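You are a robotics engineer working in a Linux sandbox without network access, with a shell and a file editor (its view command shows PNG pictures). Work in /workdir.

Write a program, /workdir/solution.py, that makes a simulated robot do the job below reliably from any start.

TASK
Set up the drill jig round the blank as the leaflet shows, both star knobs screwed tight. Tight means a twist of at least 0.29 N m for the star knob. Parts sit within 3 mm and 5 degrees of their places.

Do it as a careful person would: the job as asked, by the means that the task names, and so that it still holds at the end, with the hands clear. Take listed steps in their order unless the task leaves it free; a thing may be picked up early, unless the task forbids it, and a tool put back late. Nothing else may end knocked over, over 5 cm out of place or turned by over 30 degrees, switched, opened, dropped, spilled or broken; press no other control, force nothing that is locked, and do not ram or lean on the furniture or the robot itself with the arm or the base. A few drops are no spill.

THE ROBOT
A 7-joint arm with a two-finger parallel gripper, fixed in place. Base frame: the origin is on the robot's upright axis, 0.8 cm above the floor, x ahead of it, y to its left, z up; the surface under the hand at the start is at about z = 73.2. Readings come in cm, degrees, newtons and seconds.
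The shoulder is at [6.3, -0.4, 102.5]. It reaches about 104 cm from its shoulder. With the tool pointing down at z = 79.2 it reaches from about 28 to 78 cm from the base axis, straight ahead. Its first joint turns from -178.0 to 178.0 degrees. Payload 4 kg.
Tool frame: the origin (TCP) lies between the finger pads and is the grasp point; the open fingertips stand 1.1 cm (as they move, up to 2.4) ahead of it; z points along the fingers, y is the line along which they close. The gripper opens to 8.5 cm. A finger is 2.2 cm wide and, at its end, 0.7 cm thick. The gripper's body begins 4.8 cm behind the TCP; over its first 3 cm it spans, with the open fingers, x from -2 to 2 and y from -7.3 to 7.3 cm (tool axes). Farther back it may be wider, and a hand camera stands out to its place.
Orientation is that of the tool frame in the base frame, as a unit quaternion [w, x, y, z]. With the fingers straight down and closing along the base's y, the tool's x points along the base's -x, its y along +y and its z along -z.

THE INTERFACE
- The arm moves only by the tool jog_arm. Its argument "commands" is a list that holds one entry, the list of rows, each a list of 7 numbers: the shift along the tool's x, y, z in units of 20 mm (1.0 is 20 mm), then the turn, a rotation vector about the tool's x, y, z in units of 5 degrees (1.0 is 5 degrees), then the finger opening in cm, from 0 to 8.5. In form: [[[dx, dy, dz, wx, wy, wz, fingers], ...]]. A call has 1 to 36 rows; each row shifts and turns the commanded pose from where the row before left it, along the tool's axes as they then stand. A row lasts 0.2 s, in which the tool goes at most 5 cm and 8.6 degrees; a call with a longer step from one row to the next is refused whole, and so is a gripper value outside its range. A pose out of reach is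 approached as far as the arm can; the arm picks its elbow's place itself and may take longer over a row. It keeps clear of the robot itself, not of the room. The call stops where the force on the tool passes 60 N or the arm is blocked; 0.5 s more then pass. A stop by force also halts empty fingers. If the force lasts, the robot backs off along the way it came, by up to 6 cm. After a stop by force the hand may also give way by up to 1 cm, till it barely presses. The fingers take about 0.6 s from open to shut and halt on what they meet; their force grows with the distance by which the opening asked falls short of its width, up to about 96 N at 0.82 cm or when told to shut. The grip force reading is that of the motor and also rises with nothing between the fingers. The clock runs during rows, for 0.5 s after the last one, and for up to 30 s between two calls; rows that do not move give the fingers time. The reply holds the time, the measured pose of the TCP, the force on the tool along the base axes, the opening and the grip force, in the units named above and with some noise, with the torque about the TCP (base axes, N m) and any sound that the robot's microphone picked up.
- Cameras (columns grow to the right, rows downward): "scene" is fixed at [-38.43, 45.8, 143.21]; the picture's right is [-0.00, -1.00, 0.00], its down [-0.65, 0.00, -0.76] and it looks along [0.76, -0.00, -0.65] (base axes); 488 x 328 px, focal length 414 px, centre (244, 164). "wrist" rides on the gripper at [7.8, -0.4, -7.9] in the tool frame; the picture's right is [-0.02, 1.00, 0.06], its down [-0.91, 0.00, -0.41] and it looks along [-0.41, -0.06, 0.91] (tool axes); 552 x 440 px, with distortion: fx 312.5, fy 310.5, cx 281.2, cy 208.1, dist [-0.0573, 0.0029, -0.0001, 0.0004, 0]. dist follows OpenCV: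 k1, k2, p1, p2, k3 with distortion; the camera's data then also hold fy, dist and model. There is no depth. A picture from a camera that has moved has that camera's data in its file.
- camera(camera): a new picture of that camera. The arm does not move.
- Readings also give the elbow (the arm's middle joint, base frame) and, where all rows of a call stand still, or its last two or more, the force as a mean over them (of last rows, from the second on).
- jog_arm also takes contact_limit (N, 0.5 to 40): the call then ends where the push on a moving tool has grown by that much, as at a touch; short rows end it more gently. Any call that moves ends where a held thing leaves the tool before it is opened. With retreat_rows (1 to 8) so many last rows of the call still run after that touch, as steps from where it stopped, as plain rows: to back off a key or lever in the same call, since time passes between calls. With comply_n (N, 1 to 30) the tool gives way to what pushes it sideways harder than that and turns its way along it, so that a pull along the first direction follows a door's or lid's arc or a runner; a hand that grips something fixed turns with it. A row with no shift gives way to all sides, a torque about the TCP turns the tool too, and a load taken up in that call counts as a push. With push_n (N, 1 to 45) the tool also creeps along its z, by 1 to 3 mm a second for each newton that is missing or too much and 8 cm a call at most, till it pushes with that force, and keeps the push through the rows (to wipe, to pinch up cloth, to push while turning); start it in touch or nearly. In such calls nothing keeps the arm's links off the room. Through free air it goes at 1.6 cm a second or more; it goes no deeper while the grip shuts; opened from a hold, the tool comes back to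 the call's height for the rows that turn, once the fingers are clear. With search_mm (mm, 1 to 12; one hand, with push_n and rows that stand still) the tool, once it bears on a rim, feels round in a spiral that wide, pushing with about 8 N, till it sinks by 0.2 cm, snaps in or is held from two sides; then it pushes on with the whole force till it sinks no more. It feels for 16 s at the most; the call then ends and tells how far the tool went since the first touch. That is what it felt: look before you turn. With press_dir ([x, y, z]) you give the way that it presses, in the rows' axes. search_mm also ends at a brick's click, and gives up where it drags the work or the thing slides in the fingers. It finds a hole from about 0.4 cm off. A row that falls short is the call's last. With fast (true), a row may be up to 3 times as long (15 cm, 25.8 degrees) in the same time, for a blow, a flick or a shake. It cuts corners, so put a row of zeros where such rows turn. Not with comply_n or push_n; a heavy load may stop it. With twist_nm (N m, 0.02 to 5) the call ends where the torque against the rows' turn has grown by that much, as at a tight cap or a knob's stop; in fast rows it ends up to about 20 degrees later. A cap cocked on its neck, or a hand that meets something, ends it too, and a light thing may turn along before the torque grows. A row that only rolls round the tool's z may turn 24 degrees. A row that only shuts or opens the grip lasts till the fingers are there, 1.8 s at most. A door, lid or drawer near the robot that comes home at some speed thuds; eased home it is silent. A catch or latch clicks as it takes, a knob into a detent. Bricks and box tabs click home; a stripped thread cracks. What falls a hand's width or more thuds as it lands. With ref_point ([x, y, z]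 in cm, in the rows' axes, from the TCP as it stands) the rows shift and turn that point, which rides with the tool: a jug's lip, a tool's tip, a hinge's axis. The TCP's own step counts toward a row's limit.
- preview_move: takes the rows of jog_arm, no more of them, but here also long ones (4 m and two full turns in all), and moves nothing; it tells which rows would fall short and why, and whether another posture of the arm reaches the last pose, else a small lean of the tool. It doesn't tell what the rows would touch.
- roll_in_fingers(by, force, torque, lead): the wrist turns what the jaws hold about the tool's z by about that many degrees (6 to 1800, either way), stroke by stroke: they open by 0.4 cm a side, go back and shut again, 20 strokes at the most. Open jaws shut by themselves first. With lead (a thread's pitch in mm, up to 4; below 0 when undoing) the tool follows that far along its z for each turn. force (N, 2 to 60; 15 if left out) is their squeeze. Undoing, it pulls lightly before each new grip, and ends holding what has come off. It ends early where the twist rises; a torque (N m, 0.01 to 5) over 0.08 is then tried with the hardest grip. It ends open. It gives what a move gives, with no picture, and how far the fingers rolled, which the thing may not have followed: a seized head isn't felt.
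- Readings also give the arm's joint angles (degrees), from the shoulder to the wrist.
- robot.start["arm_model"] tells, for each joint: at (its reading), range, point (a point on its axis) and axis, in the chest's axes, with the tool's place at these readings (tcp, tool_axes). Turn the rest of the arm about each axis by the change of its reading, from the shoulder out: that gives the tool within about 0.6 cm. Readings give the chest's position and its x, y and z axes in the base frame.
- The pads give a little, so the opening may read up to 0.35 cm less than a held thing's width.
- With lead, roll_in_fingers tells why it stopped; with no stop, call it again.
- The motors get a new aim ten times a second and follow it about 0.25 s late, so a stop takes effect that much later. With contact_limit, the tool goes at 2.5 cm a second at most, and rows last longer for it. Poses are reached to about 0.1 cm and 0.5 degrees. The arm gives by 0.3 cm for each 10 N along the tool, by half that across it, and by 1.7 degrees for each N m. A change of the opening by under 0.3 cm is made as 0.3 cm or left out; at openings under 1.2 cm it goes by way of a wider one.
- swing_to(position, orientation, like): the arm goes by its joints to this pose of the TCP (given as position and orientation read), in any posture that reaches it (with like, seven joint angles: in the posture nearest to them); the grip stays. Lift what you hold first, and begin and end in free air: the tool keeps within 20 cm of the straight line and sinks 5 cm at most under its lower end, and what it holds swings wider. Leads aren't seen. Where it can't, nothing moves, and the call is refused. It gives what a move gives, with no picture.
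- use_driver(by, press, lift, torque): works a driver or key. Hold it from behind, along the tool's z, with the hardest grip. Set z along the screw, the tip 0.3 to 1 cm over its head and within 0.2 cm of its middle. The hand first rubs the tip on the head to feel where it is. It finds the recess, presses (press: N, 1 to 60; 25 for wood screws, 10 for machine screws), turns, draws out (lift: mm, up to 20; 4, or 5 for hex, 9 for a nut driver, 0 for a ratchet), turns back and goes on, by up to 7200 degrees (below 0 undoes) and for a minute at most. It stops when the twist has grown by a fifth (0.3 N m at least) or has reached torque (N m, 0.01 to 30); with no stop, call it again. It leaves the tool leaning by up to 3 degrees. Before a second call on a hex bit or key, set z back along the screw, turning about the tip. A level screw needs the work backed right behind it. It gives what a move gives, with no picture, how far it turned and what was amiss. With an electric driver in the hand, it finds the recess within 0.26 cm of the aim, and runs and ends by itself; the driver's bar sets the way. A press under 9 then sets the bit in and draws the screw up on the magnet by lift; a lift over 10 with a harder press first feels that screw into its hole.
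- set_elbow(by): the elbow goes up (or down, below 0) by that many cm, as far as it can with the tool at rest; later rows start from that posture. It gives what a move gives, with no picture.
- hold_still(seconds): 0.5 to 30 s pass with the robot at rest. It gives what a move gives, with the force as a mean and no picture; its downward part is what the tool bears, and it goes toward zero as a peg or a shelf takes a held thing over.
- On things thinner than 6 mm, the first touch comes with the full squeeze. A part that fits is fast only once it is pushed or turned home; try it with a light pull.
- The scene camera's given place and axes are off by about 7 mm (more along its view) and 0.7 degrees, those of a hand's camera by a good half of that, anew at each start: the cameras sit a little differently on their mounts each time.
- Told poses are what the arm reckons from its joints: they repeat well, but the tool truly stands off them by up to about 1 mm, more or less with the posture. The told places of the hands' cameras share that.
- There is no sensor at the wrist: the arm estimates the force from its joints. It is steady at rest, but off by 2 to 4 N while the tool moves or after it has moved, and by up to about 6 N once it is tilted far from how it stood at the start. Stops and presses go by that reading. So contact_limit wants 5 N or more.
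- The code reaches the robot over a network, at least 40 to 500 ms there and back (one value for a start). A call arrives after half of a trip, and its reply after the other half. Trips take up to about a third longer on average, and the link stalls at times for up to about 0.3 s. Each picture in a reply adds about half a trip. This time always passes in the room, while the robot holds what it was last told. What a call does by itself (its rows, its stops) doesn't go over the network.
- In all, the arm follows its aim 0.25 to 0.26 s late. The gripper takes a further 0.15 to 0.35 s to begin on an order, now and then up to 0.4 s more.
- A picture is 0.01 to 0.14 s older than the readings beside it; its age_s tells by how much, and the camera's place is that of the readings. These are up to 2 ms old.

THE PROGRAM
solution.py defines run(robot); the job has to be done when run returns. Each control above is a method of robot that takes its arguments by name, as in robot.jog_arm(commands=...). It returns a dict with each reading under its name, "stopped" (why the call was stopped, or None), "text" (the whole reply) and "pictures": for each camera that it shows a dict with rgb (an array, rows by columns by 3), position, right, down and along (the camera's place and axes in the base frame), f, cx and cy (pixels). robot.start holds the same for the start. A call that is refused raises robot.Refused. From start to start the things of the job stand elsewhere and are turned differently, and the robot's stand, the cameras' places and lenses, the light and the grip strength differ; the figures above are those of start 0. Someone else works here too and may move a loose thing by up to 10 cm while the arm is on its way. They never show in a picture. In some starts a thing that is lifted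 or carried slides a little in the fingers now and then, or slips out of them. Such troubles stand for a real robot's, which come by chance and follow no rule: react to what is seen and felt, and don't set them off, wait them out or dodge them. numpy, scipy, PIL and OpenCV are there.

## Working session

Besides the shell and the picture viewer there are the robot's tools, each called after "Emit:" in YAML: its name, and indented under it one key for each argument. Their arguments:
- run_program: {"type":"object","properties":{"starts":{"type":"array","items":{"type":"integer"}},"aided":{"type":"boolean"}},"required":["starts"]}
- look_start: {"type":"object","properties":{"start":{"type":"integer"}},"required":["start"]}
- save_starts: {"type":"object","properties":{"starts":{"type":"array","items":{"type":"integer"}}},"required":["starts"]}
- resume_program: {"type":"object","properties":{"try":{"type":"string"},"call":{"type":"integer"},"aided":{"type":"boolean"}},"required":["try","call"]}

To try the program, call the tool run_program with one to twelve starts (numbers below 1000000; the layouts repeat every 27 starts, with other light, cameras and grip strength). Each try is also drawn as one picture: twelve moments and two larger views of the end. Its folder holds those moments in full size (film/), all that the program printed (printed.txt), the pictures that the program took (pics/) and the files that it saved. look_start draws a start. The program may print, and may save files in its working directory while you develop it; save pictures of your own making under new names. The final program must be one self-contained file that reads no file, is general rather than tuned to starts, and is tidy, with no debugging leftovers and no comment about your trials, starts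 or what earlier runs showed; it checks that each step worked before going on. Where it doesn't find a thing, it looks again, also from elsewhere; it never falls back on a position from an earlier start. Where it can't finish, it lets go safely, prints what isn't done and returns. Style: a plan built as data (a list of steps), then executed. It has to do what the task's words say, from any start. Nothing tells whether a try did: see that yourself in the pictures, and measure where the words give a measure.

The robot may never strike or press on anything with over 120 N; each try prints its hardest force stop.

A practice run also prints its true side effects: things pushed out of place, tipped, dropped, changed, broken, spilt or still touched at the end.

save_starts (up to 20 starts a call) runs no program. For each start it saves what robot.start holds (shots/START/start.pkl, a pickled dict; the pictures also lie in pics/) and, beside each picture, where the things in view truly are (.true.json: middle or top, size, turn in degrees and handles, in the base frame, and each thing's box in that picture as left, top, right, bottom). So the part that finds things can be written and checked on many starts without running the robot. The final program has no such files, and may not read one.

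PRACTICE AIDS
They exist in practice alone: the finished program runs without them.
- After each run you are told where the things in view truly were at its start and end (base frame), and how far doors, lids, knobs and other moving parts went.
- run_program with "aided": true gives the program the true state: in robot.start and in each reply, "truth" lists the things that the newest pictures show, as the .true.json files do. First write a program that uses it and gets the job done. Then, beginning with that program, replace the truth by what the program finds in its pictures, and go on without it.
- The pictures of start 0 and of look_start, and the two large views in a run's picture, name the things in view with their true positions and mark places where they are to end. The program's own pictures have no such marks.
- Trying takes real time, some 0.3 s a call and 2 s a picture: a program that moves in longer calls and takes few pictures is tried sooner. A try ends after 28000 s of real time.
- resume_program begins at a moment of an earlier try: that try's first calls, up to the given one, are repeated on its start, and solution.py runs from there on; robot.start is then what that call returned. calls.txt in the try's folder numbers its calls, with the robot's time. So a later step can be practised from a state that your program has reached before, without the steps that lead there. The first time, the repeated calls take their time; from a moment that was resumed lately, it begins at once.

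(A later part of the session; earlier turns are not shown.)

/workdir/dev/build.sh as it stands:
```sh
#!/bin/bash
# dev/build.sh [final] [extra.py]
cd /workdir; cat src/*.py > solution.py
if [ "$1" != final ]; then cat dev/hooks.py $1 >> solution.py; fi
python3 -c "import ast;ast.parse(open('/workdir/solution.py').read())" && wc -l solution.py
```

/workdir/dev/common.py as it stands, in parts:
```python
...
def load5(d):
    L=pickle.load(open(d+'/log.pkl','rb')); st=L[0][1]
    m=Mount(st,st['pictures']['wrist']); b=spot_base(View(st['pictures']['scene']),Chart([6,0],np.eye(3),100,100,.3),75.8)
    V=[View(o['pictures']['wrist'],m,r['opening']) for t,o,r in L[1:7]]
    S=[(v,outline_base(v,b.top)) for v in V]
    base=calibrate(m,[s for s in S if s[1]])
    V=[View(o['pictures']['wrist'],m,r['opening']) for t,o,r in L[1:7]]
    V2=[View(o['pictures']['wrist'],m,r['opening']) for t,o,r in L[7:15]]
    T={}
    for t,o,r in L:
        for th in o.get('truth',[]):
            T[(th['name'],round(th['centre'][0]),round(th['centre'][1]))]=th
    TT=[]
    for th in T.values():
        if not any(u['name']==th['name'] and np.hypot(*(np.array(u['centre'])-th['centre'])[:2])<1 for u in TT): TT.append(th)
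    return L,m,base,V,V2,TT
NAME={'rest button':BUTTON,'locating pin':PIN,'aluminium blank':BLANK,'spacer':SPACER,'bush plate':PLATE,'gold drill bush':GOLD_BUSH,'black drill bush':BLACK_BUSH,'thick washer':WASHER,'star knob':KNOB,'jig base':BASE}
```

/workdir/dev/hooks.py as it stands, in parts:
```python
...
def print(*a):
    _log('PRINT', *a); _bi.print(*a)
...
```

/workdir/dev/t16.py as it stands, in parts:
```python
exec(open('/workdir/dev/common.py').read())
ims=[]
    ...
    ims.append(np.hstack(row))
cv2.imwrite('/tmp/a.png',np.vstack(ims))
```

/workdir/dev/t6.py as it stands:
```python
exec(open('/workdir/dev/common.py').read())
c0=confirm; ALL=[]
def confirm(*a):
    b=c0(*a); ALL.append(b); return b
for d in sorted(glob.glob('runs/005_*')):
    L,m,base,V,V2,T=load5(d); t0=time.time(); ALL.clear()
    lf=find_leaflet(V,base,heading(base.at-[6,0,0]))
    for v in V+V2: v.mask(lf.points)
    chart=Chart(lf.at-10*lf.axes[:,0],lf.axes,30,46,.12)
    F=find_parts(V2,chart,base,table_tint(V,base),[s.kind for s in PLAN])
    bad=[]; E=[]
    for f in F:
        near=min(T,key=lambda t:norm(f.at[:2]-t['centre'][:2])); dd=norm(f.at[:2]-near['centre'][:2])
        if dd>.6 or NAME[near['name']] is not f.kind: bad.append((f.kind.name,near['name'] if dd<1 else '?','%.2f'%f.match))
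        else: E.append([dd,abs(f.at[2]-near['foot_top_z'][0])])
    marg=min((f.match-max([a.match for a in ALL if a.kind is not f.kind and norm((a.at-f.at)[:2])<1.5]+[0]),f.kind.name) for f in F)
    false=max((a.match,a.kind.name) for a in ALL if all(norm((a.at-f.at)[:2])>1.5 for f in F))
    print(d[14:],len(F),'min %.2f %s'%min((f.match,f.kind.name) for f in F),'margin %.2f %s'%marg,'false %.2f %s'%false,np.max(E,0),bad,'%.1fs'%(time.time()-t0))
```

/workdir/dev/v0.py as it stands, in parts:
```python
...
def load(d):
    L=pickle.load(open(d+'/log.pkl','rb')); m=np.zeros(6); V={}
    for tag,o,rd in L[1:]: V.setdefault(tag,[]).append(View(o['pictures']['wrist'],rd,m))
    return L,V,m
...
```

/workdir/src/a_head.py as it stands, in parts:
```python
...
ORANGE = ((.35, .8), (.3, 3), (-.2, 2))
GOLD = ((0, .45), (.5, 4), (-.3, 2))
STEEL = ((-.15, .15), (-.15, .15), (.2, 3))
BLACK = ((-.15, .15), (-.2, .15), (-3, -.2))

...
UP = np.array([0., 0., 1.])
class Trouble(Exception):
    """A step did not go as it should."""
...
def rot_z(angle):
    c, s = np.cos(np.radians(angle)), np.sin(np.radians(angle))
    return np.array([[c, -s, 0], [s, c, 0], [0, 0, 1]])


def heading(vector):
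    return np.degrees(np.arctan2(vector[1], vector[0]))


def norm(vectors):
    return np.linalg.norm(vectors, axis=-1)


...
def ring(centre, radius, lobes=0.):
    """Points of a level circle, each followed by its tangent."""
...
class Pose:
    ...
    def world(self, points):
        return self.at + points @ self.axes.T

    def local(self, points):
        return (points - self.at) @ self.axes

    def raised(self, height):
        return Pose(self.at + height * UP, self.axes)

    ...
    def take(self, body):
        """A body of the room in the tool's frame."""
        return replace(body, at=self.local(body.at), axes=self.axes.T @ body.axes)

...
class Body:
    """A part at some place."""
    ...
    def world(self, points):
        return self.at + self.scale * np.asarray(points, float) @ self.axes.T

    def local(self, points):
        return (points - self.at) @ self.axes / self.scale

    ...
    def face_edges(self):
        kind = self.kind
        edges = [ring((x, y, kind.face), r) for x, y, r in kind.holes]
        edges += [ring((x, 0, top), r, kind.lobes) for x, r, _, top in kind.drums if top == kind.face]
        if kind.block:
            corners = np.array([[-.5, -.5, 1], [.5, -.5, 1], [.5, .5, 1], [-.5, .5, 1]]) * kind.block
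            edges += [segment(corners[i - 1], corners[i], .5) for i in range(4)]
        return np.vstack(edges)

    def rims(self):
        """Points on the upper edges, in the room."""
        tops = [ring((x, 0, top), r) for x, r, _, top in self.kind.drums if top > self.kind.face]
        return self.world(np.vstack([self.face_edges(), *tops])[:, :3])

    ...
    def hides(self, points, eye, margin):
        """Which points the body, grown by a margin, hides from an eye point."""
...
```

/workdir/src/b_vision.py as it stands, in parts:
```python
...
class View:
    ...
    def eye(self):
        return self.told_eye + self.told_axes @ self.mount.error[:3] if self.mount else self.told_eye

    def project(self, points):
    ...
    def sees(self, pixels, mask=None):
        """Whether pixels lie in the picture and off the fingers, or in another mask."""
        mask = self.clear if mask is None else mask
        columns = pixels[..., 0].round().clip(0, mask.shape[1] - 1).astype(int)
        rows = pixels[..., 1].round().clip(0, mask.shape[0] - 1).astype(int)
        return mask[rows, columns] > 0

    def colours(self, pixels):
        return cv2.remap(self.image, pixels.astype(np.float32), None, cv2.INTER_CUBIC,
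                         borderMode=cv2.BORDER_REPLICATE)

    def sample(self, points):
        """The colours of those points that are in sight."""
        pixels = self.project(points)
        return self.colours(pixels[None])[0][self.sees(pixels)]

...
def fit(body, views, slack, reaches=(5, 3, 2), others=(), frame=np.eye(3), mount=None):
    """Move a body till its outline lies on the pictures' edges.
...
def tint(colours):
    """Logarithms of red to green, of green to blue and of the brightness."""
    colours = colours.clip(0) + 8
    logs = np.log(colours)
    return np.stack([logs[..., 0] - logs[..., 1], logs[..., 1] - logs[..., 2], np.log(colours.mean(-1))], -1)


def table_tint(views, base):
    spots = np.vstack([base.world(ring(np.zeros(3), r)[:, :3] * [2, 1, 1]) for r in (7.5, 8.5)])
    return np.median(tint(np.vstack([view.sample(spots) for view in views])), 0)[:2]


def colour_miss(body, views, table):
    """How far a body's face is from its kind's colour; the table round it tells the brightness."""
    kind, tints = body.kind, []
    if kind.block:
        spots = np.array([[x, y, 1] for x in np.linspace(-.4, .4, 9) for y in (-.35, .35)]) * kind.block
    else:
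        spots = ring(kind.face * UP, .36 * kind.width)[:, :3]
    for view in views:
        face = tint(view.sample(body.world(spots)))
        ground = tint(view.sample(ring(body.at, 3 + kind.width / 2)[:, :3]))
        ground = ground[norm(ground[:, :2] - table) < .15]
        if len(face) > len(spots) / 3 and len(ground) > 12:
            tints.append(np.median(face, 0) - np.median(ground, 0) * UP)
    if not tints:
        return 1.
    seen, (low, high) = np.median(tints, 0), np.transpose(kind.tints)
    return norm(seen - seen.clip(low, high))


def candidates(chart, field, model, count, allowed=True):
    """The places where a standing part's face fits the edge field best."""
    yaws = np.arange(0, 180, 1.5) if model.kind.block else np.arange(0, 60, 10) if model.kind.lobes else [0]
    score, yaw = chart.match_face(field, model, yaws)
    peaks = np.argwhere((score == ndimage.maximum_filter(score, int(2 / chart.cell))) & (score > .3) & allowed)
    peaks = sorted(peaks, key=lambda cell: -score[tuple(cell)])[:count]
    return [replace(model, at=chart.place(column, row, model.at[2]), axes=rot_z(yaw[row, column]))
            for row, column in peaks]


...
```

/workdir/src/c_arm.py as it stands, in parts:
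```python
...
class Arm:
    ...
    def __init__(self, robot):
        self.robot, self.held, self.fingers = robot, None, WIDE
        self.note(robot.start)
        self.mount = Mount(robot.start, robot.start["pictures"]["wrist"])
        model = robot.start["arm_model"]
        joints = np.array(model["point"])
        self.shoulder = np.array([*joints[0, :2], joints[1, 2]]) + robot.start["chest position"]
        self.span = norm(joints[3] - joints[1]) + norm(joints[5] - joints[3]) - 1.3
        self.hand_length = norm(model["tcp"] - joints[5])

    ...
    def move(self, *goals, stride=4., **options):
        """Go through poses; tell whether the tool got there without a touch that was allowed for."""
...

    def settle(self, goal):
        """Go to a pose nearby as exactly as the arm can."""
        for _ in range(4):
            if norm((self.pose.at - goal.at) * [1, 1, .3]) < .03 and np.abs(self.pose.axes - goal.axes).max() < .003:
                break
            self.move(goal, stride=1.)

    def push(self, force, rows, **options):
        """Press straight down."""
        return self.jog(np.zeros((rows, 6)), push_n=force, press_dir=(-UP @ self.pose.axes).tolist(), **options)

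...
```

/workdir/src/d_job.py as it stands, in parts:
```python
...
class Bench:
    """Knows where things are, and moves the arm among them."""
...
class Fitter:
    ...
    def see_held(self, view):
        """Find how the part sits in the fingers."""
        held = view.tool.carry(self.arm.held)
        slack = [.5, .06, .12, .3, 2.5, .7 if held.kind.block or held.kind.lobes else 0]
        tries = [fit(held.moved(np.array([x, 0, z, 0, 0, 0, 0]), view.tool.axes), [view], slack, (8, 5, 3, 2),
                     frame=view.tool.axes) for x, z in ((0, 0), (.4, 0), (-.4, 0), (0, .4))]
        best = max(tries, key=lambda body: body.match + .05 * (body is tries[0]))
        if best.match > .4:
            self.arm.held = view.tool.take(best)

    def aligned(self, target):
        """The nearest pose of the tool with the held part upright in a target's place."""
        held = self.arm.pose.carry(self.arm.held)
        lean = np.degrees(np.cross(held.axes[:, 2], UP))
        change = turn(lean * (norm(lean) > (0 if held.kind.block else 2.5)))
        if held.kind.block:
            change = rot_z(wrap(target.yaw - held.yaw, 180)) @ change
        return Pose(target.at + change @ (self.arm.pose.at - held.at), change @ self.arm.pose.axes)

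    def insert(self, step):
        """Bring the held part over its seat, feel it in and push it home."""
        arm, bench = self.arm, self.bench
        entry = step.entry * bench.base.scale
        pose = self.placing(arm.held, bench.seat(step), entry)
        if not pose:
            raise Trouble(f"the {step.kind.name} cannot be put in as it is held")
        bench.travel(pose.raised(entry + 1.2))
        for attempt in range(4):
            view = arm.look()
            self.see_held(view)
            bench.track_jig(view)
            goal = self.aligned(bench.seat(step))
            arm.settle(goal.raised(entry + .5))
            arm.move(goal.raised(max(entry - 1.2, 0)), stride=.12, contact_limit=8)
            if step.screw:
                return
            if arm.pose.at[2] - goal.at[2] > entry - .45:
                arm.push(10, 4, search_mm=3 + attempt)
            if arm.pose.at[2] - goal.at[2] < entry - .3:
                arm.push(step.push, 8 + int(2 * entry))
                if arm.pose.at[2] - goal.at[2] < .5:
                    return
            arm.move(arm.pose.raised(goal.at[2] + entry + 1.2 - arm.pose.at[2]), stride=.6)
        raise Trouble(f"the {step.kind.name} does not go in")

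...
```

```bash
cd /workdir && cut -c1-230 runs/009_start2/log.txt | grep -v ' pic ' | tail -n +6
```

```text
    12 t21 jog_ n10 g8.5  -> <[32.42 54.19 88.57] [172.66   0.14  -0.34]> F[-2.  1.  1.] M[-0.14 -0.57  0.05] op8.50/0  
  find_jig => None <jig base [33.89 54.28 74.12] y132.7 t0.0 m0.99> s1.040 [-0.17 -0.04 -0.68  0.69 -0.05  0.06]
    14 t27 jog_ n18 g8.5  -> <[23.55 57.36 94.71] [52.55 30.03 -0.22]> F[-1.  1.  1.] M[-0.28 -0.32  0.13] op8.50/0  
    16 t30 jog_ n7 g8.5  -> <[10.12 69.28 94.58] [52.97 31.76 -0.01]> F[-0.  2.  0.] M[-0.25 -0.32 -0.28] op8.50/0  
    18 t33 jog_ n8 g8.5  -> <[-0.03 51.16 95.08] [52.47 24.27 -0.12]> F[-0.  0.  3.] M[-0.16  0.08  0.02] op8.50/0  
    20 t36 jog_ n7 g8.5  -> <[12.76 41.39 95.08] [52.25 24.01  0.19]> F[-1.  1.  2.] M[-0.19 -0.04 -0.04] op8.50/0  
    22 t38 jog_ n6 g8.5  -> <[25.5  31.78 95.09] [52.79 23.91  0.12]> F[-1.  2.  1.] M[-0.28 -0.33  0.04] op8.50/0  
    24 t41 jog_ n7 g8.5  -> <[38.12 21.97 95.22] [52.51 23.79 -0.03]> F[-1.  2.  1.] M[-0.18 -0.29  0.04] op8.50/0  
    26 t43 jog_ n8 g8.5  -> <[53.01 36.59 94.6 ] [52.7  32.07 -0.36]> F[-0.  1.  0.] M[-0.17 -0.15 -0.14] op8.50/0  
    28 t46 jog_ n7 g8.5  -> <[37.86 46.26 94.83] [52.47 30.27  0.07]> F[-1.  1. -0.] M[-0.12 -0.56 -0.02] op8.50/0  
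  survey => None 
     <blank [46.44 36.91 74.12] y156.4 t0.0 m1.00>
     <bush plate [21.34 40.67 75.3 ] y158.5 t0.0 m0.97>
     <rest button [41.74 28.57 74.12] y52.6 t0.0 m0.97>
     <black bush [50.96 43.82 74.12] y52.6 t0.0 m0.96>
     <washer [14.97 65.8  75.52] y52.6 t0.0 m0.95>
     <washer [ 9.36 71.44 75.52] y52.6 t0.0 m0.93>
     <spacer [34.94 31.13 74.12] y52.6 t0.0 m0.86>
     <gold bush [14.71 58.27 74.12] y52.6 t0.0 m0.85>
     <spacer [29.98 45.67 74.12] y52.6 t0.0 m0.84>
     <locating pin [16.1  77.26 74.12] y52.6 t0.0 m0.83>
     <star knob [46.42 23.73 74.12] y63.7 t0.0 m0.82>
     <star knob [ 6.82 60.98 74.12] y83.8 t0.0 m0.82>
     <black bush [11.5  61.73 74.12] y52.6 t0.0 m0.82>
     <locating pin [ 7.55 76.12 74.12] y52.6 t0.0 m0.78>
     <gold bush [20.1  54.17 74.12] y52.6 t0.0 m0.77>
     <rest button [-4.07 57.33 74.12] y52.6 t0.0 m0.62>
    30 preview_move every row is in reach
    31 preview_move every row is in reach
    32 preview_move every row is in reach
    33 preview_move every row is in reach
attempt #0:rest button
pick <rest button [41.74 28.57 74.12] y52.6 t0.0 m0.97> #0:rest button
    34 t68 jog_ n8 g4.2  -> <[41.89 28.55 82.48] [40.96 -0.25 -0.03]> F[-1.  2.  0.] M[-0.33 -0.28 -0.03] op4.13/0  
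  refind <rest button [41.74 28.57 74.12] y52.6 t0.0 m0.97> view => <rest button [41.73 28.55 74.12] y0.0 t0.0 m0.95> TRUE rest button err [-0.07 -0.05 -0.08] tilt 0 yaw -97.0
    36 t69 jog_ n2 g3.2  -> <[41.63 28.56 80.2 ] [40.6  -0.25 -0.03]> F[-0. -0.  0.] M[ 0.03 -0.34  0.17] op3.12/0  
    37 t71 jog_ n6 g3.2 {'contact_limit': 12} -> <[41.74 28.54 78.02] [40.49  0.44  0.2 ]> F[-0.  1.  1.] M[-0.15 -0.37  0.17] op3.12/0  
    38 t73 jog_ n1 g0.0  -> <[41.74 28.53 78.02] [40.6   0.44  0.2 ]> F[-0.  1.  1.] M[-0.16 -0.37  0.16] op1.83/50  
  close_on <rest button [41.73 28.55 74.12] y52.6 t0.0 m0.95> => None <rest button [-0.03  0.    3.9 ] y-12.0 t179.6 m0.95>
    39 t74 jog_ n4 g0.0  -> <[41.71 28.48 80.46] [40.6   0.44  0.2 ]> F[-1.  0. -1.] M[-0.01 -0.34  0.  ] op1.83/49  
insert #0:rest button
    40 t77 jog_ n13 g0.0  -> <[32.65 53.21 81.09] [57.49  0.67  0.03]> F[-1.  0.  1.] M[-0.03 -0.44 -0.2 ] op1.83/50  
  see_held view => None <rest button [-0.27 -0.01  4.27] y-12.0 t178.7 m0.79><rest button [32.52 53.04 76.82] y69.5 t2.0 m0.79>TRUE rest button err [-0.2  -0.3  -0.48] tilt 0 yaw -80.0
  track_jig view => <jig base [33.87 54.25 74.13] y132.8 t0.0 m0.94> TRUE jig base err [-0.03 -0.05 -0.07] tilt 0 yaw -47.0
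  aligned <rest button [32.57 53.05 74.84] y132.8 t0.0 m0.94> => <[32.7  53.22 79.11] [57.49  0.67  0.03]> 
    42 t79 jog_ n1 g0.0  -> <[32.77 53.12 80.74] [57.49  0.51 -0.02]> F[-1.  1. -1.] M[ 0.   -0.33  0.04] op1.83/50  
    43 t80 jog_ n1 g0.0  -> <[32.64 53.27 80.72] [57.49  0.41  0.04]> F[-2.  0. -1.] M[-0.12 -0.53  0.22] op1.83/50  
    44 t80 jog_ n1 g0.0  -> <[32.74 53.27 80.83] [57.49  0.41  0.04]> F[-2.  1. -0.] M[-0.11 -0.46  0.21] op1.83/50  
    45 t81 jog_ n1 g0.0  -> <[32.77 53.18 80.74] [57.49  1.12 -0.09]> F[-1.  2. -2.] M[-0.2  -0.32  0.33] op1.83/50  
    46 t84 jog_ n14 g0.0 {'contact_limit': 8} -> <[32.6  53.14 79.76] [57.48  0.68  0.28]> F[-2. -0.  0.] M[-0.05 -0.57 -0.12] op1.83/50  as was asked; the commanded pose now lies on the row's line, as far along as the tool got 
    47 t87 jog_ n10 g0.0 {'push_n': 30} -> <[32.6  53.06 79.69] [57.64  0.68  0.28]> F[ -8. -12.  29.] M[-0.38 -0.42 -0.1 ] op1.83/50  
    48 t88 jog_ n3 g0.0  -> <[32.61 53.05 79.67] [57.48  0.52  0.24]> F[-4. -2.  2.] M[-0.09 -0.66 -0.1 ] op1.83/50  
  see_held view => None <rest button [-0.22 -0.02  4.25] y-12.0 t177.3 m0.76><rest button [32.48 52.92 75.42] y69.5 t3.2 m0.76>TRUE rest button err [-0.15 -0.34 -0.48] tilt 0 yaw -80.0
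  track_jig view => <jig base [33.85 54.29 74.14] y132.8 t0.0 m0.84> TRUE jig base err [-0.05 -0.01 -0.06] tilt 0 yaw -47.0
  aligned <rest button [32.55 53.09 74.84] y132.8 t0.0 m0.84> => <[32.79 53.43 79.08] [57.48 -2.71  0.01]> 
    50 t90 jog_ n2 g0.0  -> <[32.78 53.6  80.74] [57.64 -2.57 -0.16]> F[-2.  1. -0.] M[-0.13 -0.7  -0.15] op1.83/49  
    51 t91 jog_ n1 g0.0  -> <[32.79 53.42 80.66] [57.48 -2.57 -0.16]> F[-2.  2. -1.] M[-0.12 -0.49  0.03] op1.83/50  
    52 t92 jog_ n1 g0.0  -> <[32.82 53.43 80.71] [57.55 -2.96  0.32]> F[-1.  0. -0.] M[ 0.09 -0.4  -0.05] op1.83/50  
    53 t92 jog_ n1 g0.0  -> <[32.82 53.43 80.69] [57.64 -2.57 -0.16]> F[-2. -0. -0.] M[ 0.04 -0.67 -0.11] op1.83/50  
    54 t96 jog_ n14 g0.0 {'contact_limit': 8} -> <[32.72 53.4  79.81] [56.97 -2.67 -0.12]> F[-3.  0.  2.] M[-0.14 -0.6  -0.01] op1.83/50  as was asked; the commanded pose now lies on the row's line, as far along as the tool got 
    55 t100 jog_ n4 g0.0 {'push_n': 10, 'search_mm': 4} -> <[32.69 53.15 78.76] [56.97 -2.36 -0.02]> F[-1.  1.  2.] M[-0.27 -0.25  0.15] op1.83/49 ank and bears again, or is held from two sides; the commanded pose is now the measu
    56 t102 jog_ n10 g0.0 {'push_n': 30} -> <[32.68 53.15 78.75] [56.97 -1.85 -0.04]> F[ -7. -11.  31.] M[-0.36 -0.19  0.16] op1.83/50  
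    57 t104 jog_ n1 g2.9  -> <[32.68 53.15 78.75] [56.97 -1.85 -0.04]> F[-1.  1.  2.] M[-0.16 -0.38  0.29] op2.92/0  
    58 t106 jog_ n3 g2.9  -> <[32.71 53.25 81.  ] [56.97 -2.51 -0.07]> F[-0.  1.  2.] M[ 0.07 -0.46  0.05] op2.92/0  
  track_jig view => <jig base [33.88 54.24 74.15] y132.8 t0.0 m0.87> TRUE jig base err [-0.02 -0.06 -0.05] tilt 0 yaw -47.0
  proud #0:rest button => 0.16 TRUE rest button err [-0.01 -0.16 -0.16] tilt 0 yaw -80.0
attempt #1:rest button
pick <rest button [-4.07 57.33 74.12] y52.6 t0.0 m0.62> #1:rest button
    60 t110 jog_ n15 g4.2  -> <[-4.13 57.31 82.55] [46.67  0.11 -0.05]> F[-1.  2. -0.] M[-0.3  -0.47  0.03] op4.21/0  
  refind <rest button [-4.07 57.33 74.12] y52.6 t0.0 m0.62> view => None 
PRINT Step 2: the rest button is not where it was; looking again.
let_go
    62 t112 jog_ n1 g5.3  -> <[-4.08 57.28 82.5 ] [46.67 -0.05 -0.11]> F[-2.  2. -1.] M[-0.31 -0.56  0.03] op5.30/0  
    63 t113 jog_ n3 g5.3  -> <[-4.06 57.27 92.18] [46.67  0.05  0.11]> F[-0.  2. -0.] M[-0.12 -0.32 -0.16] op5.30/0  
    64 t116 jog_ n9 g8.5  -> <[23.65 57.18 94.7 ] [52.78 30.12 -0.06]> F[0. 1. 2.] M[-0.25 -0.16 -0.13] op8.50/0  
    66 t119 jog_ n7 g8.5  -> <[10.09 69.38 94.59] [52.29 31.88  0.13]> F[ 0. -0.  1.] M[ 0.11 -0.23  0.21] op8.50/0  
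    68 t122 jog_ n8 g8.5  -> <[ 0.07 51.08 95.13] [52.75 24.27 -0.18]> F[-0.  1.  1.] M[-0.38  0.06  0.15] op8.50/0  
    70 t124 jog_ n6 g8.5  -> <[12.77 41.47 95.11] [52.63 23.9   0.16]> F[-1.  0. -0.] M[ 0.09 -0.49 -0.19] op8.50/0  
    72 t126 jog_ n7 g8.5  -> <[25.56 31.67 95.11] [52.64 24.    0.1 ]> F[-0.  2.  0.] M[-0.3  -0.08 -0.1 ] op8.50/0  
    74 t129 jog_ n6 g8.5  -> <[38.07 21.98 95.14] [52.61 24.05  0.21]> F[-0.  0.  0.] M[-0.01 -0.21  0.09] op8.50/0  
    76 t131 jog_ n8 g8.5  -> <[53.1  36.4  94.54] [52.81 31.57 -0.39]> F[-1.  0.  0.] M[ 0.03 -0.23 -0.09] op8.50/0  
    78 t134 jog_ n7 g8.5  -> <[37.98 46.38 94.75] [52.71 30.19 -0.2 ]> F[0. 0. 1.] M[-0.15 -0.14 -0.07] op8.50/0  
  survey => None 
     <blank [46.44 36.89 74.12] y156.4 t0.0 m1.00>
     <bush plate [21.34 40.67 75.29] y158.5 t0.0 m0.97>
     <washer [14.99 65.77 75.57] y52.6 t0.0 m0.96>
     <black bush [50.97 43.77 74.12] y52.6 t0.0 m0.96>
     <washer [ 9.38 71.43 75.53] y52.6 t0.0 m0.95>
     <spacer [34.94 31.11 74.12] y52.6 t0.0 m0.87>
     <gold bush [14.73 58.27 74.12] y52.6 t0.0 m0.86>
     <spacer [29.99 45.66 74.12] y52.6 t0.0 m0.84>
     <star knob [ 6.84 61.01 74.12] y83.9 t0.0 m0.82>
     <black bush [11.52 61.75 74.12] y52.6 t0.0 m0.82>
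     <star knob [46.39 23.7  74.12] y63.8 t0.0 m0.81>
     <locating pin [16.11 77.23 74.12] y52.6 t0.0 m0.80>
     <locating pin [ 7.6  76.1  74.12] y52.6 t0.0 m0.79>
     <gold bush [20.12 54.17 74.12] y52.6 t0.0 m0.78>
     <rest button [-4.06 57.34 74.12] y52.6 t0.0 m0.63>
attempt #1:rest button
pick <rest button [-4.06 57.34 74.12] y52.6 t0.0 m0.63> #1:rest button
    80 t157 jog_ n14 g4.2  -> <[-4.07 57.6  82.54] [46.31  0.05  0.11]> F[-0.  1.  1.] M[-0.03 -0.35 -0.02] op4.21/0  
  refind <rest button [-4.06 57.34 74.12] y52.6 t0.0 m0.63> view => None 
PRINT Step 2: the rest button is not where it was; looking again.
let_go
    82 t159 jog_ n1 g5.3  -> <[-4.04 57.57 82.52] [46.31  0.05  0.11]> F[-0.  0.  1.] M[ 0.06 -0.38 -0.01] op5.30/0  
    83 t160 jog_ n3 g5.3  -> <[-4.07 57.5  92.18] [46.41  0.05  0.11]> F[-0.  2.  1.] M[-0.36 -0.43 -0.08] op5.30/0  
    84 t163 jog_ n9 g8.5  -> <[23.62 57.26 94.73] [52.33 29.96  0.  ]> F[0. 1. 2.] M[-0.17 -0.22  0.05] op8.50/0  
    86 t166 jog_ n7 g8.5  -> <[10.04 69.26 94.62] [52.49 32.21  0.18]> F[ 2.  1. -0.] M[-0.09  0.09  0.28] op8.50/0  
    88 t170 jog_ n8 g8.5  -> <[ 0.19 51.1  95.21] [53.12 24.16 -0.21]> F[-0.  0.  1.] M[ 0.1  -0.34  0.04] op8.50/0  
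    90 t172 jog_ n6 g8.5  -> <[12.73 41.34 95.  ] [52.26 23.86  0.13]> F[-0.  2.  1.] M[-0.27 -0.23  0.11] op8.50/0  
    92 t174 jog_ n6 g8.5  -> <[25.48 31.79 95.13] [52.82 24.21 -0.04]> F[-1.  1.  1.] M[-0.25 -0.38  0.01] op8.50/0  
    94 t176 jog_ n7 g8.5  -> <[38.2  21.92 95.1 ] [52.34 23.79  0.27]> F[1. 3. 1.] M[-0.62 -0.13 -0.07] op8.50/0  
    96 t179 jog_ n8 g8.5  -> <[53.   36.57 94.6 ] [53.02 32.02 -0.56]> F[-2.  0. -0.] M[-0.25 -0.71 -0.23] op8.50/0  
    98 t182 jog_ n7 g8.5  -> <[37.91 46.28 94.85] [52.62 29.96 -0.08]> F[0. 2. 0.] M[-0.23 -0.11 -0.05] op8.50/0  
  survey => None 
     <blank [46.43 36.89 74.12] y156.4 t0.0 m1.00>
     <bush plate [21.33 40.67 75.29] y158.5 t0.0 m0.97>
     <washer [14.97 65.8  75.57] y52.6 t0.0 m0.97>
     <black bush [50.98 43.8  74.12] y52.6 t0.0 m0.94>
     <washer [ 9.37 71.44 75.55] y52.6 t0.0 m0.92>
     <spacer [34.94 31.11 74.12] y52.6 t0.0 m0.87>
     <star knob [46.39 23.71 74.12] y63.5 t0.0 m0.86>
     <gold bush [14.72 58.27 74.12] y52.6 t0.0 m0.86>
     <spacer [29.97 45.65 74.12] y52.6 t0.0 m0.85>
     <star knob [ 6.83 60.99 74.12] y83.9 t0.0 m0.84>
     <black bush [11.52 61.73 74.12] y52.6 t0.0 m0.80>
     <locating pin [16.1  77.24 74.12] y52.6 t0.0 m0.80>
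     <gold bush [20.1  54.18 74.12] y52.6 t0.0 m0.78>
     <locating pin [ 7.57 76.12 74.12] y52.6 t0.0 m0.78>
     <rest button [-4.07 57.33 74.12] y52.6 t0.0 m0.63>
attempt #1:rest button
pick <rest button [-4.07 57.33 74.12] y52.6 t0.0 m0.63> #1:rest button
    100 t203 jog_ n14 g4.2  -> <[-4.12 57.38 82.69] [46.52  0.03  0.36]> F[-1.  2. -2.] M[-0.33 -0.35 -0.03] op4.17/0  
  refind <rest button [-4.07 57.33 74.12] y52.6 t0.0 m0.63> view => None 
PRINT Step 2: the rest button is not where it was; looking again.
let_go
    102 t204 jog_ n1 g5.3  -> <[-4.1  57.37 82.71] [46.52  0.08  0.47]> F[-0.  2. -2.] M[-0.33 -0.31 -0.03] op5.23/0  
    103 t206 jog_ n3 g5.3  -> <[-4.14 57.4  92.16] [46.52  0.08  0.47]> F[-0.  2.  0.] M[-0.18 -0.19  0.17] op5.23/0  
    104 t209 jog_ n9 g8.5  -> <[23.65 57.27 94.76] [52.47 30.02  0.07]> F[-2.  0. -0.] M[ 0.09 -0.55 -0.09] op8.50/0  
    106 t211 jog_ n7 g8.5  -> <[10.   69.3  94.47] [52.77 31.99 -0.06]> F[-0.  2.  1.] M[-0.38 -0.18 -0.19] op8.50/0  
    108 t214 jog_ n8 g8.5  -> <[ 0.14 51.15 95.21] [52.77 24.22 -0.29]> F[1. 2. 1.] M[-0.41 -0.09  0.01] op8.50/0  
    110 t216 jog_ n6 g8.5  -> <[12.8  41.43 95.08] [52.54 23.86  0.07]> F[-1.  2.  0.] M[-0.29 -0.14 -0.03] op8.50/0  
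    112 t219 jog_ n6 g8.5  -> <[25.35 31.72 95.07] [52.54 23.86  0.07]> F[0. 1. 0.] M[-0.13 -0.31 -0.01] op8.50/0  
    114 t221 jog_ n7 g8.5  -> <[38.21 21.98 95.07] [52.52 23.91  0.18]> F[-1.  2.  1.] M[-0.34 -0.3  -0.1 ] op8.50/0  
    116 t224 jog_ n8 g8.5  -> <[53.08 36.53 94.62] [52.49 31.86 -0.19]> F[-0.  3.  0.] M[-0.5 -0.3 -0.1] op8.50/0  
    118 t226 jog_ n7 g8.5  -> <[37.82 46.17 94.83] [53.17 30.45 -0.33]> F[1. 1. 2.] M[-0.04 -0.22 -0.07] op8.50/0  
  survey => None 
     <blank [46.46 36.9  74.12] y156.4 t0.0 m1.00>
     <bush plate [21.32 40.67 75.31] y158.5 t0.0 m0.97>
     <washer [14.96 65.79 75.51] y52.6 t0.0 m0.95>
     <black bush [50.99 43.8  74.12] y52.6 t0.0 m0.94>
     <washer [ 9.35 71.45 75.48] y52.6 t0.0 m0.93>
     <spacer [34.94 31.12 74.12] y52.6 t0.0 m0.89>
     <gold bush [14.69 58.28 74.12] y52.6 t0.0 m0.86>
     <spacer [29.98 45.66 74.12] y52.6 t0.0 m0.84>
     <star knob [46.41 23.69 74.12] y63.8 t0.0 m0.84>
     <star knob [ 6.78 61.02 74.12] y83.8 t0.0 m0.81>
     <black bush [11.5  61.75 74.12] y52.6 t0.0 m0.81>
     <locating pin [ 7.59 76.11 74.12] y52.6 t0.0 m0.79>
     <gold bush [20.09 54.19 74.12] y52.6 t0.0 m0.78>
     <locating pin [16.11 77.24 74.12] y52.6 t0.0 m0.77>
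     <rest button [-4.09 57.34 74.12] y52.6 t0.0 m0.62>
attempt #1:rest button
pick <rest button [-4.09 57.34 74.12] y52.6 t0.0 m0.62> #1:rest button
    120 t247 jog_ n14 g4.2  -> <[-4.14 57.59 82.68] [46.67 -0.33  0.39]> F[-1.  1.  0.] M[-0.08 -0.34 -0.01] op4.17/0  
  refind <rest button [-4.09 57.34 74.12] y52.6 t0.0 m0.62> view => None 
PRINT Step 2: the rest button is not where it was; looking again.
let_go
    122 t249 jog_ n1 g5.3  -> <[-4.12 57.6  82.71] [46.67 -0.33  0.39]> F[-1.  1.  0.] M[-0.1  -0.35 -0.01] op5.26/0  
    123 t250 jog_ n3 g5.3  -> <[-4.12 57.58 92.19] [46.67 -0.28  0.5 ]> F[-2.  1.  1.] M[-0.12 -0.5   0.1 ] op5.26/0  
    124 t253 jog_ n9 g8.5  -> <[23.56 57.14 94.86] [52.35 30.06 -0.06]> F[-1.  0.  2.] M[-0.04 -0.1   0.17] op8.50/0  
    126 t256 jog_ n7 g8.5  -> <[10.21 69.22 94.5 ] [52.62 32.07 -0.07]> F[-0. -0.  0.] M[ 0.17 -0.08 -0.02] op8.50/0  
    128 t260 jog_ n8 g8.5  -> <[-0.01 51.2  95.2 ] [52.67 23.8  -0.06]> F[0. 1. 0.] M[-0.15 -0.22 -0.15] op8.50/0  
    130 t262 jog_ n7 g8.5  -> <[12.81 41.48 95.08] [52.63 23.9   0.16]> F[1. 2. 1.] M[-0.48 -0.02 -0.01] op8.50/0  
    132 t265 jog_ n6 g8.5  -> <[25.42 31.69 95.14] [52.75 24.27 -0.18]> F[-2.  1. -0.] M[ 0.14 -0.5   0.1 ] op8.50/0  
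    134 t267 jog_ n7 g8.5  -> <[38.23 21.92 95.1 ] [52.25 24.01  0.19]> F[-2.  0. -1.] M[-0.14 -0.76 -0.17] op8.50/0  
    136 t270 jog_ n8 g8.5  -> <[53.   36.54 94.59] [52.7  31.86  0.02]> F[0. 2. 0.] M[-0.33 -0.13 -0.18] op8.50/0  
    138 t273 jog_ n7 g8.5  -> <[37.85 46.35 94.69] [52.67 30.01 -0.25]> F[-1.  1.  1.] M[-0.05 -0.33 -0.01] op8.50/0  
  survey => None 
     <blank [46.45 36.9  74.12] y156.4 t0.0 m1.00>
     <bush plate [21.33 40.69 75.33] y158.5 t0.0 m0.97>
     <washer [14.96 65.8  75.56] y52.6 t0.0 m0.97>
     <washer [ 9.37 71.42 75.57] y52.6 t0.0 m0.95>
     <black bush [50.98 43.8  74.12] y52.6 t0.0 m0.94>
     <spacer [34.96 31.13 74.12] y52.6 t0.0 m0.90>
     <gold bush [14.71 58.28 74.12] y52.6 t0.0 m0.87>
     <star knob [ 6.83 60.99 74.12] y83.6 t0.0 m0.84>
     <spacer [29.99 45.67 74.12] y52.6 t0.0 m0.84>
     <star knob [46.41 23.73 74.12] y63.8 t0.0 m0.83>
     <locating pin [16.09 77.24 74.12] y52.6 t0.0 m0.79>
     <locating pin [ 7.57 76.11 74.12] y52.6 t0.0 m0.79>
     <black bush [11.52 61.72 74.12] y52.6 t0.0 m0.78>
     <gold bush [20.1  54.18 74.12] y52.6 t0.0 m0.77>
     <rest button [-4.06 57.33 74.12] y52.6 t0.0 m0.64>
PRINT Stopped: the rest button could not be fitted. Not done: rest button, locating pin, locating pin, blank, spacer, spacer, bush plate, gold bush, gold bush, black bush, black bush, washer, washer, star knob, star knob.
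let_go
    140 t290 jog_ n1 g8.5  -> <[37.86 46.34 94.68] [52.62 29.96 -0.08]> F[-1.  1.  1.] M[-0.06 -0.36 -0.01] op8.50/0  
    141 t291 jog_ n1 g8.5  -> <[37.86 46.34 94.68] [52.62 29.96 -0.08]> F[-1.  0.  1.] M[-0.03 -0.38 -0.02] op8.50/0  
```

```bash
cd /workdir && cat > dev/replay.py <<'EOF'
# offline replay of a recorded run: R=records(dir); views(dir) gives (call number, View, truth)
exec(open('/workdir/dev/common.py').read())
def records(d):
    f=open(d+'/log.pkl','rb'); R=[]
    while True:
        try: R.append(pickle.load(f))
        except Exception: return R
def dec(o):
    o=dict(o); o['pictures']={c:{**p,'rgb':cv2.imdecode(p['rgb'],1)} for c,p in o.get('pictures',{}).items()}; return o
def pic(R,n): return dec(R[n][2])['pictures']['wrist']['rgb'][...,::-1].copy()
if __name__=='__main__' and len(sys.argv)>2 and sys.argv[0].endswith('replay.py'):
    ims=[]; cache={}
    for a in sys.argv[2:]:
        d,ns=a.split(':'); R=cache.setdefault(d,records(glob.glob('/workdir/runs/%s_start%s'%tuple(d.split('/')))[0]))
        for n in ns.split(','):
            im=pic(R,int(n)); cv2.putText(im,d+':'+n,(5,20),0,.7,(0,255,0),2); ims.append(im)
    c=min(len(ims),int(sys.argv[1])); ims+=[0*ims[0]]*(-len(ims)%c); im=np.vstack([np.hstack(ims[i:i+c]) for i in range(0,len(ims),c)])
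    k=min(1,1500/im.shape[1]); cv2.imwrite('/tmp/a.png',cv2.resize(im,None,fx=k,fy=k,interpolation=cv2.INTER_AREA))
EOF
python3 dev/replay.py 3 009/2:41,59,61
```

```text
(no output)
```

View /tmp/a.png

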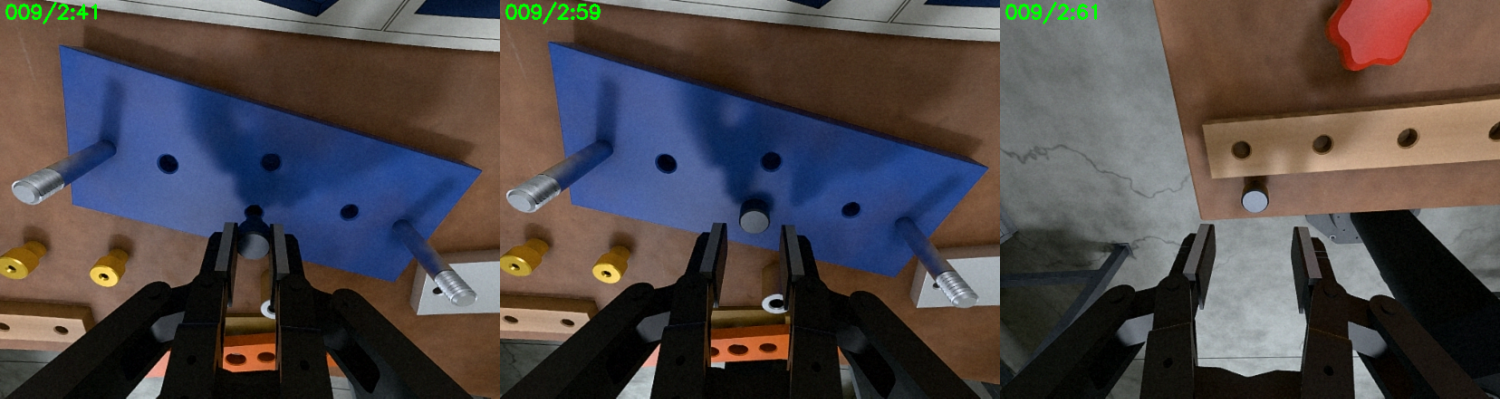

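```bash
cd /workdir && cat > dev/t17.py <<'EOF'
exec(open('/workdir/dev/common.py').read())
import collections
W=collections.defaultdict(list); P=collections.defaultdict(list)
rs=np.arange(.1,1.7,.02)
for d in sorted(glob.glob('runs/005_*')):
    L,m,base,V,V2,T=load5(d); tt=table_tint(V,base)
    for t in T:
        k=NAME.get(t['name'])
        if not k or k.block or k.lobes: continue
        b0=Body(k,np.array([*t['centre'][:2],t['foot_top_z'][0]]),np.eye(3),base.scale)
        for v in V+V2:
            if not v.sees(v.project(ring(b0.middle,2.)[:,:3])).all() or base.hides(b0.rims(),v.eye,.5).any(): continue
            b=fit(b0,[v],[.3,.3]); e=b.local(v.eye); ang=np.degrees(np.arctan2(norm(e[:2]),e[2]))
            g=tint(v.sample(ring(b.at,3+k.width/2)[:,:3])); g=g[norm(g[:,:2]-tt)<.15]
            if len(g)<12: continue
            wall=np.array([rot_z(heading(e)+a)@[k.width/2,0,k.face-min(.6,k.face*.6)] for a in range(-40,41,10)])
            W[k.name].append([ang,np.median(tint(v.sample(b.world(wall)))[:,2])-np.median(g[:,2]),np.median(tint(v.sample(b.world(ring(k.face*UP,.36*k.width)[:,:3])))[:,2])-np.median(g[:,2])])
            if norm(v.eye-b.at)<28 and ang<35:
                a=np.radians(heading(e)+np.r_[80:101:5,260:281:5]); pts=np.stack([rs[None]*np.cos(a)[:,None],rs[None]*np.sin(a)[:,None],k.face+0*rs[None]*a[:,None]],-1)
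                c=v.colours(v.project(b.world(pts))); g=norm(np.gradient(c,axis=1)).mean(0); P[k.name].append(g/g.max())
for k in W:
    w=np.array(W[k]); print(k)
    for lo,hi in ((0,15),(15,22),(22,35),(35,70)):
        x=w[(w[:,0]>=lo)&(w[:,0]<hi)]; print('   ',lo,len(x),'wall',np.percentile(x[:,1],[0,5,50,95,100]),'face',np.percentile(x[:,2],[0,5,50,95,100]))
    g=np.mean(P[k],0); print('   radii',len(P[k]),[(round(float(rs[i]),2),round(float(g[i]),2)) for i in range(1,len(g)-1) if g[i]>g[i-1] and g[i]>=g[i+1] and g[i]>.25])
EOF
python3 dev/t17.py
```

```text
locating pin
    0 11 wall [-0.53 -0.51 -0.27  0.26  0.28] face [0.19 0.21 0.51 0.7  0.71]
    15 29 wall [-0.79 -0.74 -0.45 -0.26 -0.21] face [0.24 0.27 0.54 0.73 0.89]
    22 37 wall [-0.74 -0.74 -0.51 -0.3  -0.2 ] face [-0.05  0.01  0.29  0.7   0.77]
    35 28 wall [-0.67 -0.65 -0.46 -0.27 -0.23] face [-1.84 -0.13  0.12  0.56  0.6 ]
   radii 6 [(0.38, 0.63), (0.86, 0.95)]
rest button
    0 18 wall [-1.08 -1.05 -0.82 -0.57 -0.24] face [-0.77 -0.74 -0.29 -0.06  0.02]
    15 25 wall [-1.49 -1.47 -1.18 -0.94 -0.89] face [-0.79 -0.76 -0.24  0.07  0.1 ]
    22 31 wall [-1.8  -1.75 -1.43 -1.18 -1.15] face [-1.18 -1.03 -0.59 -0.09  0.04]
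    35 35 wall [-2.08 -1.76 -1.64 -1.41 -1.34] face [-1.87 -1.1  -0.76 -0.42 -0.17]
   radii 6 [(0.78, 0.62), (0.9, 0.97)]
gold bush
    0 14 wall [-0.56 -0.56 -0.32 -0.02 -0.01] face [0.06 0.09 0.38 0.54 0.65]
    15 24 wall [-0.7  -0.7  -0.46 -0.26 -0.25] face [-0.06  0.03  0.43  0.75  0.95]
    22 43 wall [-0.78 -0.71 -0.5  -0.33 -0.32] face [-0.27 -0.15  0.05  0.72  0.82]
    35 28 wall [-0.69 -0.67 -0.45 -0.28 -0.26] face [-0.36 -0.34 -0.06  0.3   0.42]
   radii 12 [(0.32, 0.81), (0.98, 0.62)]
black bush
    0 16 wall [-1.09 -1.01 -0.8  -0.5  -0.34] face [-0.73 -0.44 -0.17  0.06  0.13]
    15 17 wall [-1.3  -1.3  -1.11 -0.87 -0.81] face [-0.86 -0.7  -0.26  0.25  0.37]
    22 43 wall [-1.67 -1.65 -1.46 -1.08 -0.96] face [-1.06 -0.97 -0.63 -0.08  0.13]
    35 29 wall [-1.83 -1.74 -1.56 -1.33  0.05] face [-0.93 -0.92 -0.69 -0.54 -0.4 ]
numpy/_core/fromnumeric.py:3860: RuntimeWarning: Mean of empty slice.
  return _methods._mean(a, axis=axis, dtype=dtype,
numpy/_core/_methods.py:144: RuntimeWarning: invalid value encountered in scalar divide
  ret = ret.dtype.type(ret / rcount)
Traceback (most recent call last):
  File "/workdir/dev/t17.py", line 25, in <module>
    g=np.mean(P[k],0); print('   radii',len(P[k]),[(round(float(rs[i]),2),round(float(g[i]),2)) for i in range(1,len(g)-1) if g[i]>g[i-1] and g[i]>=g[i+1] and g[i]>.25])
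                                                                                                                 ~~~^^^
TypeError: object of type 'numpy.float64' has no len()
```

```bash
cd /workdir && python3 - <<'EOF'
s=open('/workdir/src/b_vision.py').read()
a=s.index('def colour_miss'); b=s.index('def candidates')
s=s[:a]+'''def colour_miss(body, views, table):
    """How far a body is from its kind's colour. Faces glint, so a wall counts more for the brightness."""
    kind, tints = body.kind, []
    for view in views:
        if kind.block:
            face = wall = np.array([[x, y, 1] for x in np.linspace(-.4, .4, 9) for y in (-.35, .35)]) * kind.block
        else:
            face = ring(kind.face * UP, .36 * kind.width)[:, :3]
            wall = [rot_z(heading(body.local(view.eye)) + angle) @ [kind.width / 2, 0, max(kind.face - .6, .2)]
                    for angle in range(-40, 41, 10)]
        ground = tint(view.sample(np.vstack([ring(body.at, r + kind.width / 2)[:, :3] for r in (3, 7)])))
        ground = ground[norm(ground[:, :2] - table) < .15]
        face, wall = (tint(view.sample(body.world(spots))) for spots in (face, wall))
        if len(face) > 6 and len(wall) and len(ground) > 12:
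            face, wall, ground = (np.median(samples, 0) for samples in (face, wall, ground))
            tints.append([*face[:2], (face[2] + 2 * wall[2]) / 3 - ground[2]])
    if not tints:
        return 1.
    seen = np.median(tints, 0)
    return norm(seen - seen.clip(*np.transpose(kind.tints)))


'''+s[b:]
open('/workdir/src/b_vision.py','w').write(s)
s=open('/workdir/src/a_head.py').read()
s=s.replace("GOLD = ((0, .45), (.5, 4), (-.3, 2))","GOLD = ((0, .45), (.4, 4), (-.6, 2))").replace("(-.15, .15), (.2, 3))","(-.15, .15), (-.4, 2))").replace("(-3, -.2))","(-3, -.65))")
s=s.replace("edges += [ring((x, 0, top), r, kind.lobes) for x, r, _, top","edges += [ring((x, 0, top), r - BEVEL, kind.lobes) for x, r, _, top")
s=s.replace("TIGHT =","BEVEL = .04             # by which a round face looks smaller than its drum\nTIGHT =")
open('/workdir/src/a_head.py','w').write(s)
s=open('/workdir/src/c_arm.py').read()
a=s.index('    def settle'); b=s.index('    def push')
s=s[:a]+s[b:]
s=s.replace("joints[3]) - 1.3","joints[3]) - .8")
open('/workdir/src/c_arm.py','w').write(s)
s=open('/workdir/src/d_job.py').read()
a=s.index('        slack = [.5, .06, .12'); b=s.index('    def aligned')
s=s[:a]+'''        slack = [.5, .06, .05, .3, 2, .7] if held.kind.block else [.4, .05, 0, 0, 0, 2 * bool(held.kind.lobes)]
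        held = fit(held, [view], slack, (8, 5, 3, 2), frame=view.tool.axes)
        if held.match > .4:
            self.arm.held = view.tool.take(held)

'''+s[b:]
s=s.replace("arm.settle(goal.raised(entry + .5))","arm.move(goal.raised(entry + .5), stride=1)")
open('/workdir/src/d_job.py','w').write(s)
EOF
python3 dev/t6.py | cut -c1-110; cat > dev/x1.py <<'EOF'
_n = [0]
_sv = Bench.survey
def _survey(self):
    _n[0] += 1
    if _n[0] > 4: raise Trouble('too many surveys')
    _sv(self)
Bench.survey = _survey
EOF
dev/build.sh dev/x1.py
```

```text
0 16 min 0.80 washer margin 0.18 locating pin false 0.53 blank [0.11 0.14] [('star knob', '?', '0.83')] 13.4s
1 16 min 0.66 star knob margin 0.27 locating pin false 0.50 blank [0.13 0.14] [] 12.9s
10 16 min 0.76 star knob margin 0.24 washer false 0.47 bush plate [0.12 0.12] [('star knob', '?', '0.85')] 15.
11 16 min 0.71 star knob margin 0.19 washer false 0.50 bush plate [0.12 0.12] [('star knob', '?', '0.71')] 12.
14 16 min 0.60 washer margin 0.11 washer false 0.45 bush plate [0.12 0.2 ] [('star knob', '?', '0.72')] 12.1s
15 16 min 0.72 star knob margin 0.19 locating pin false 0.46 bush plate [0.12 0.11] [('star knob', '?', '0.77'
16 16 min 0.80 star knob margin 0.19 locating pin false 0.46 bush plate [0.14 0.17] [('star knob', '?', '0.83'
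2 16 min 0.72 star knob margin 0.20 locating pin false 0.49 bush plate [0.23 0.06] [('star knob', '?', '0.72')
22 16 min 0.69 star knob margin 0.22 locating pin false 0.48 bush plate [0.09 0.11] [('star knob', '?', '0.76'
26 16 min 0.68 locating pin margin 0.23 black bush false 0.45 bush plate [0.15 0.23] [('star knob', '?', '0.69
3 16 min 0.71 star knob margin 0.16 black bush false 0.43 bush plate [0.41 0.17] [('star knob', '?', '0.71')] 
5 16 min 0.66 star knob margin 0.22 locating pin false 0.46 bush plate [0.13 0.15] [('star knob', '?', '0.66')
1224 solution.py
```

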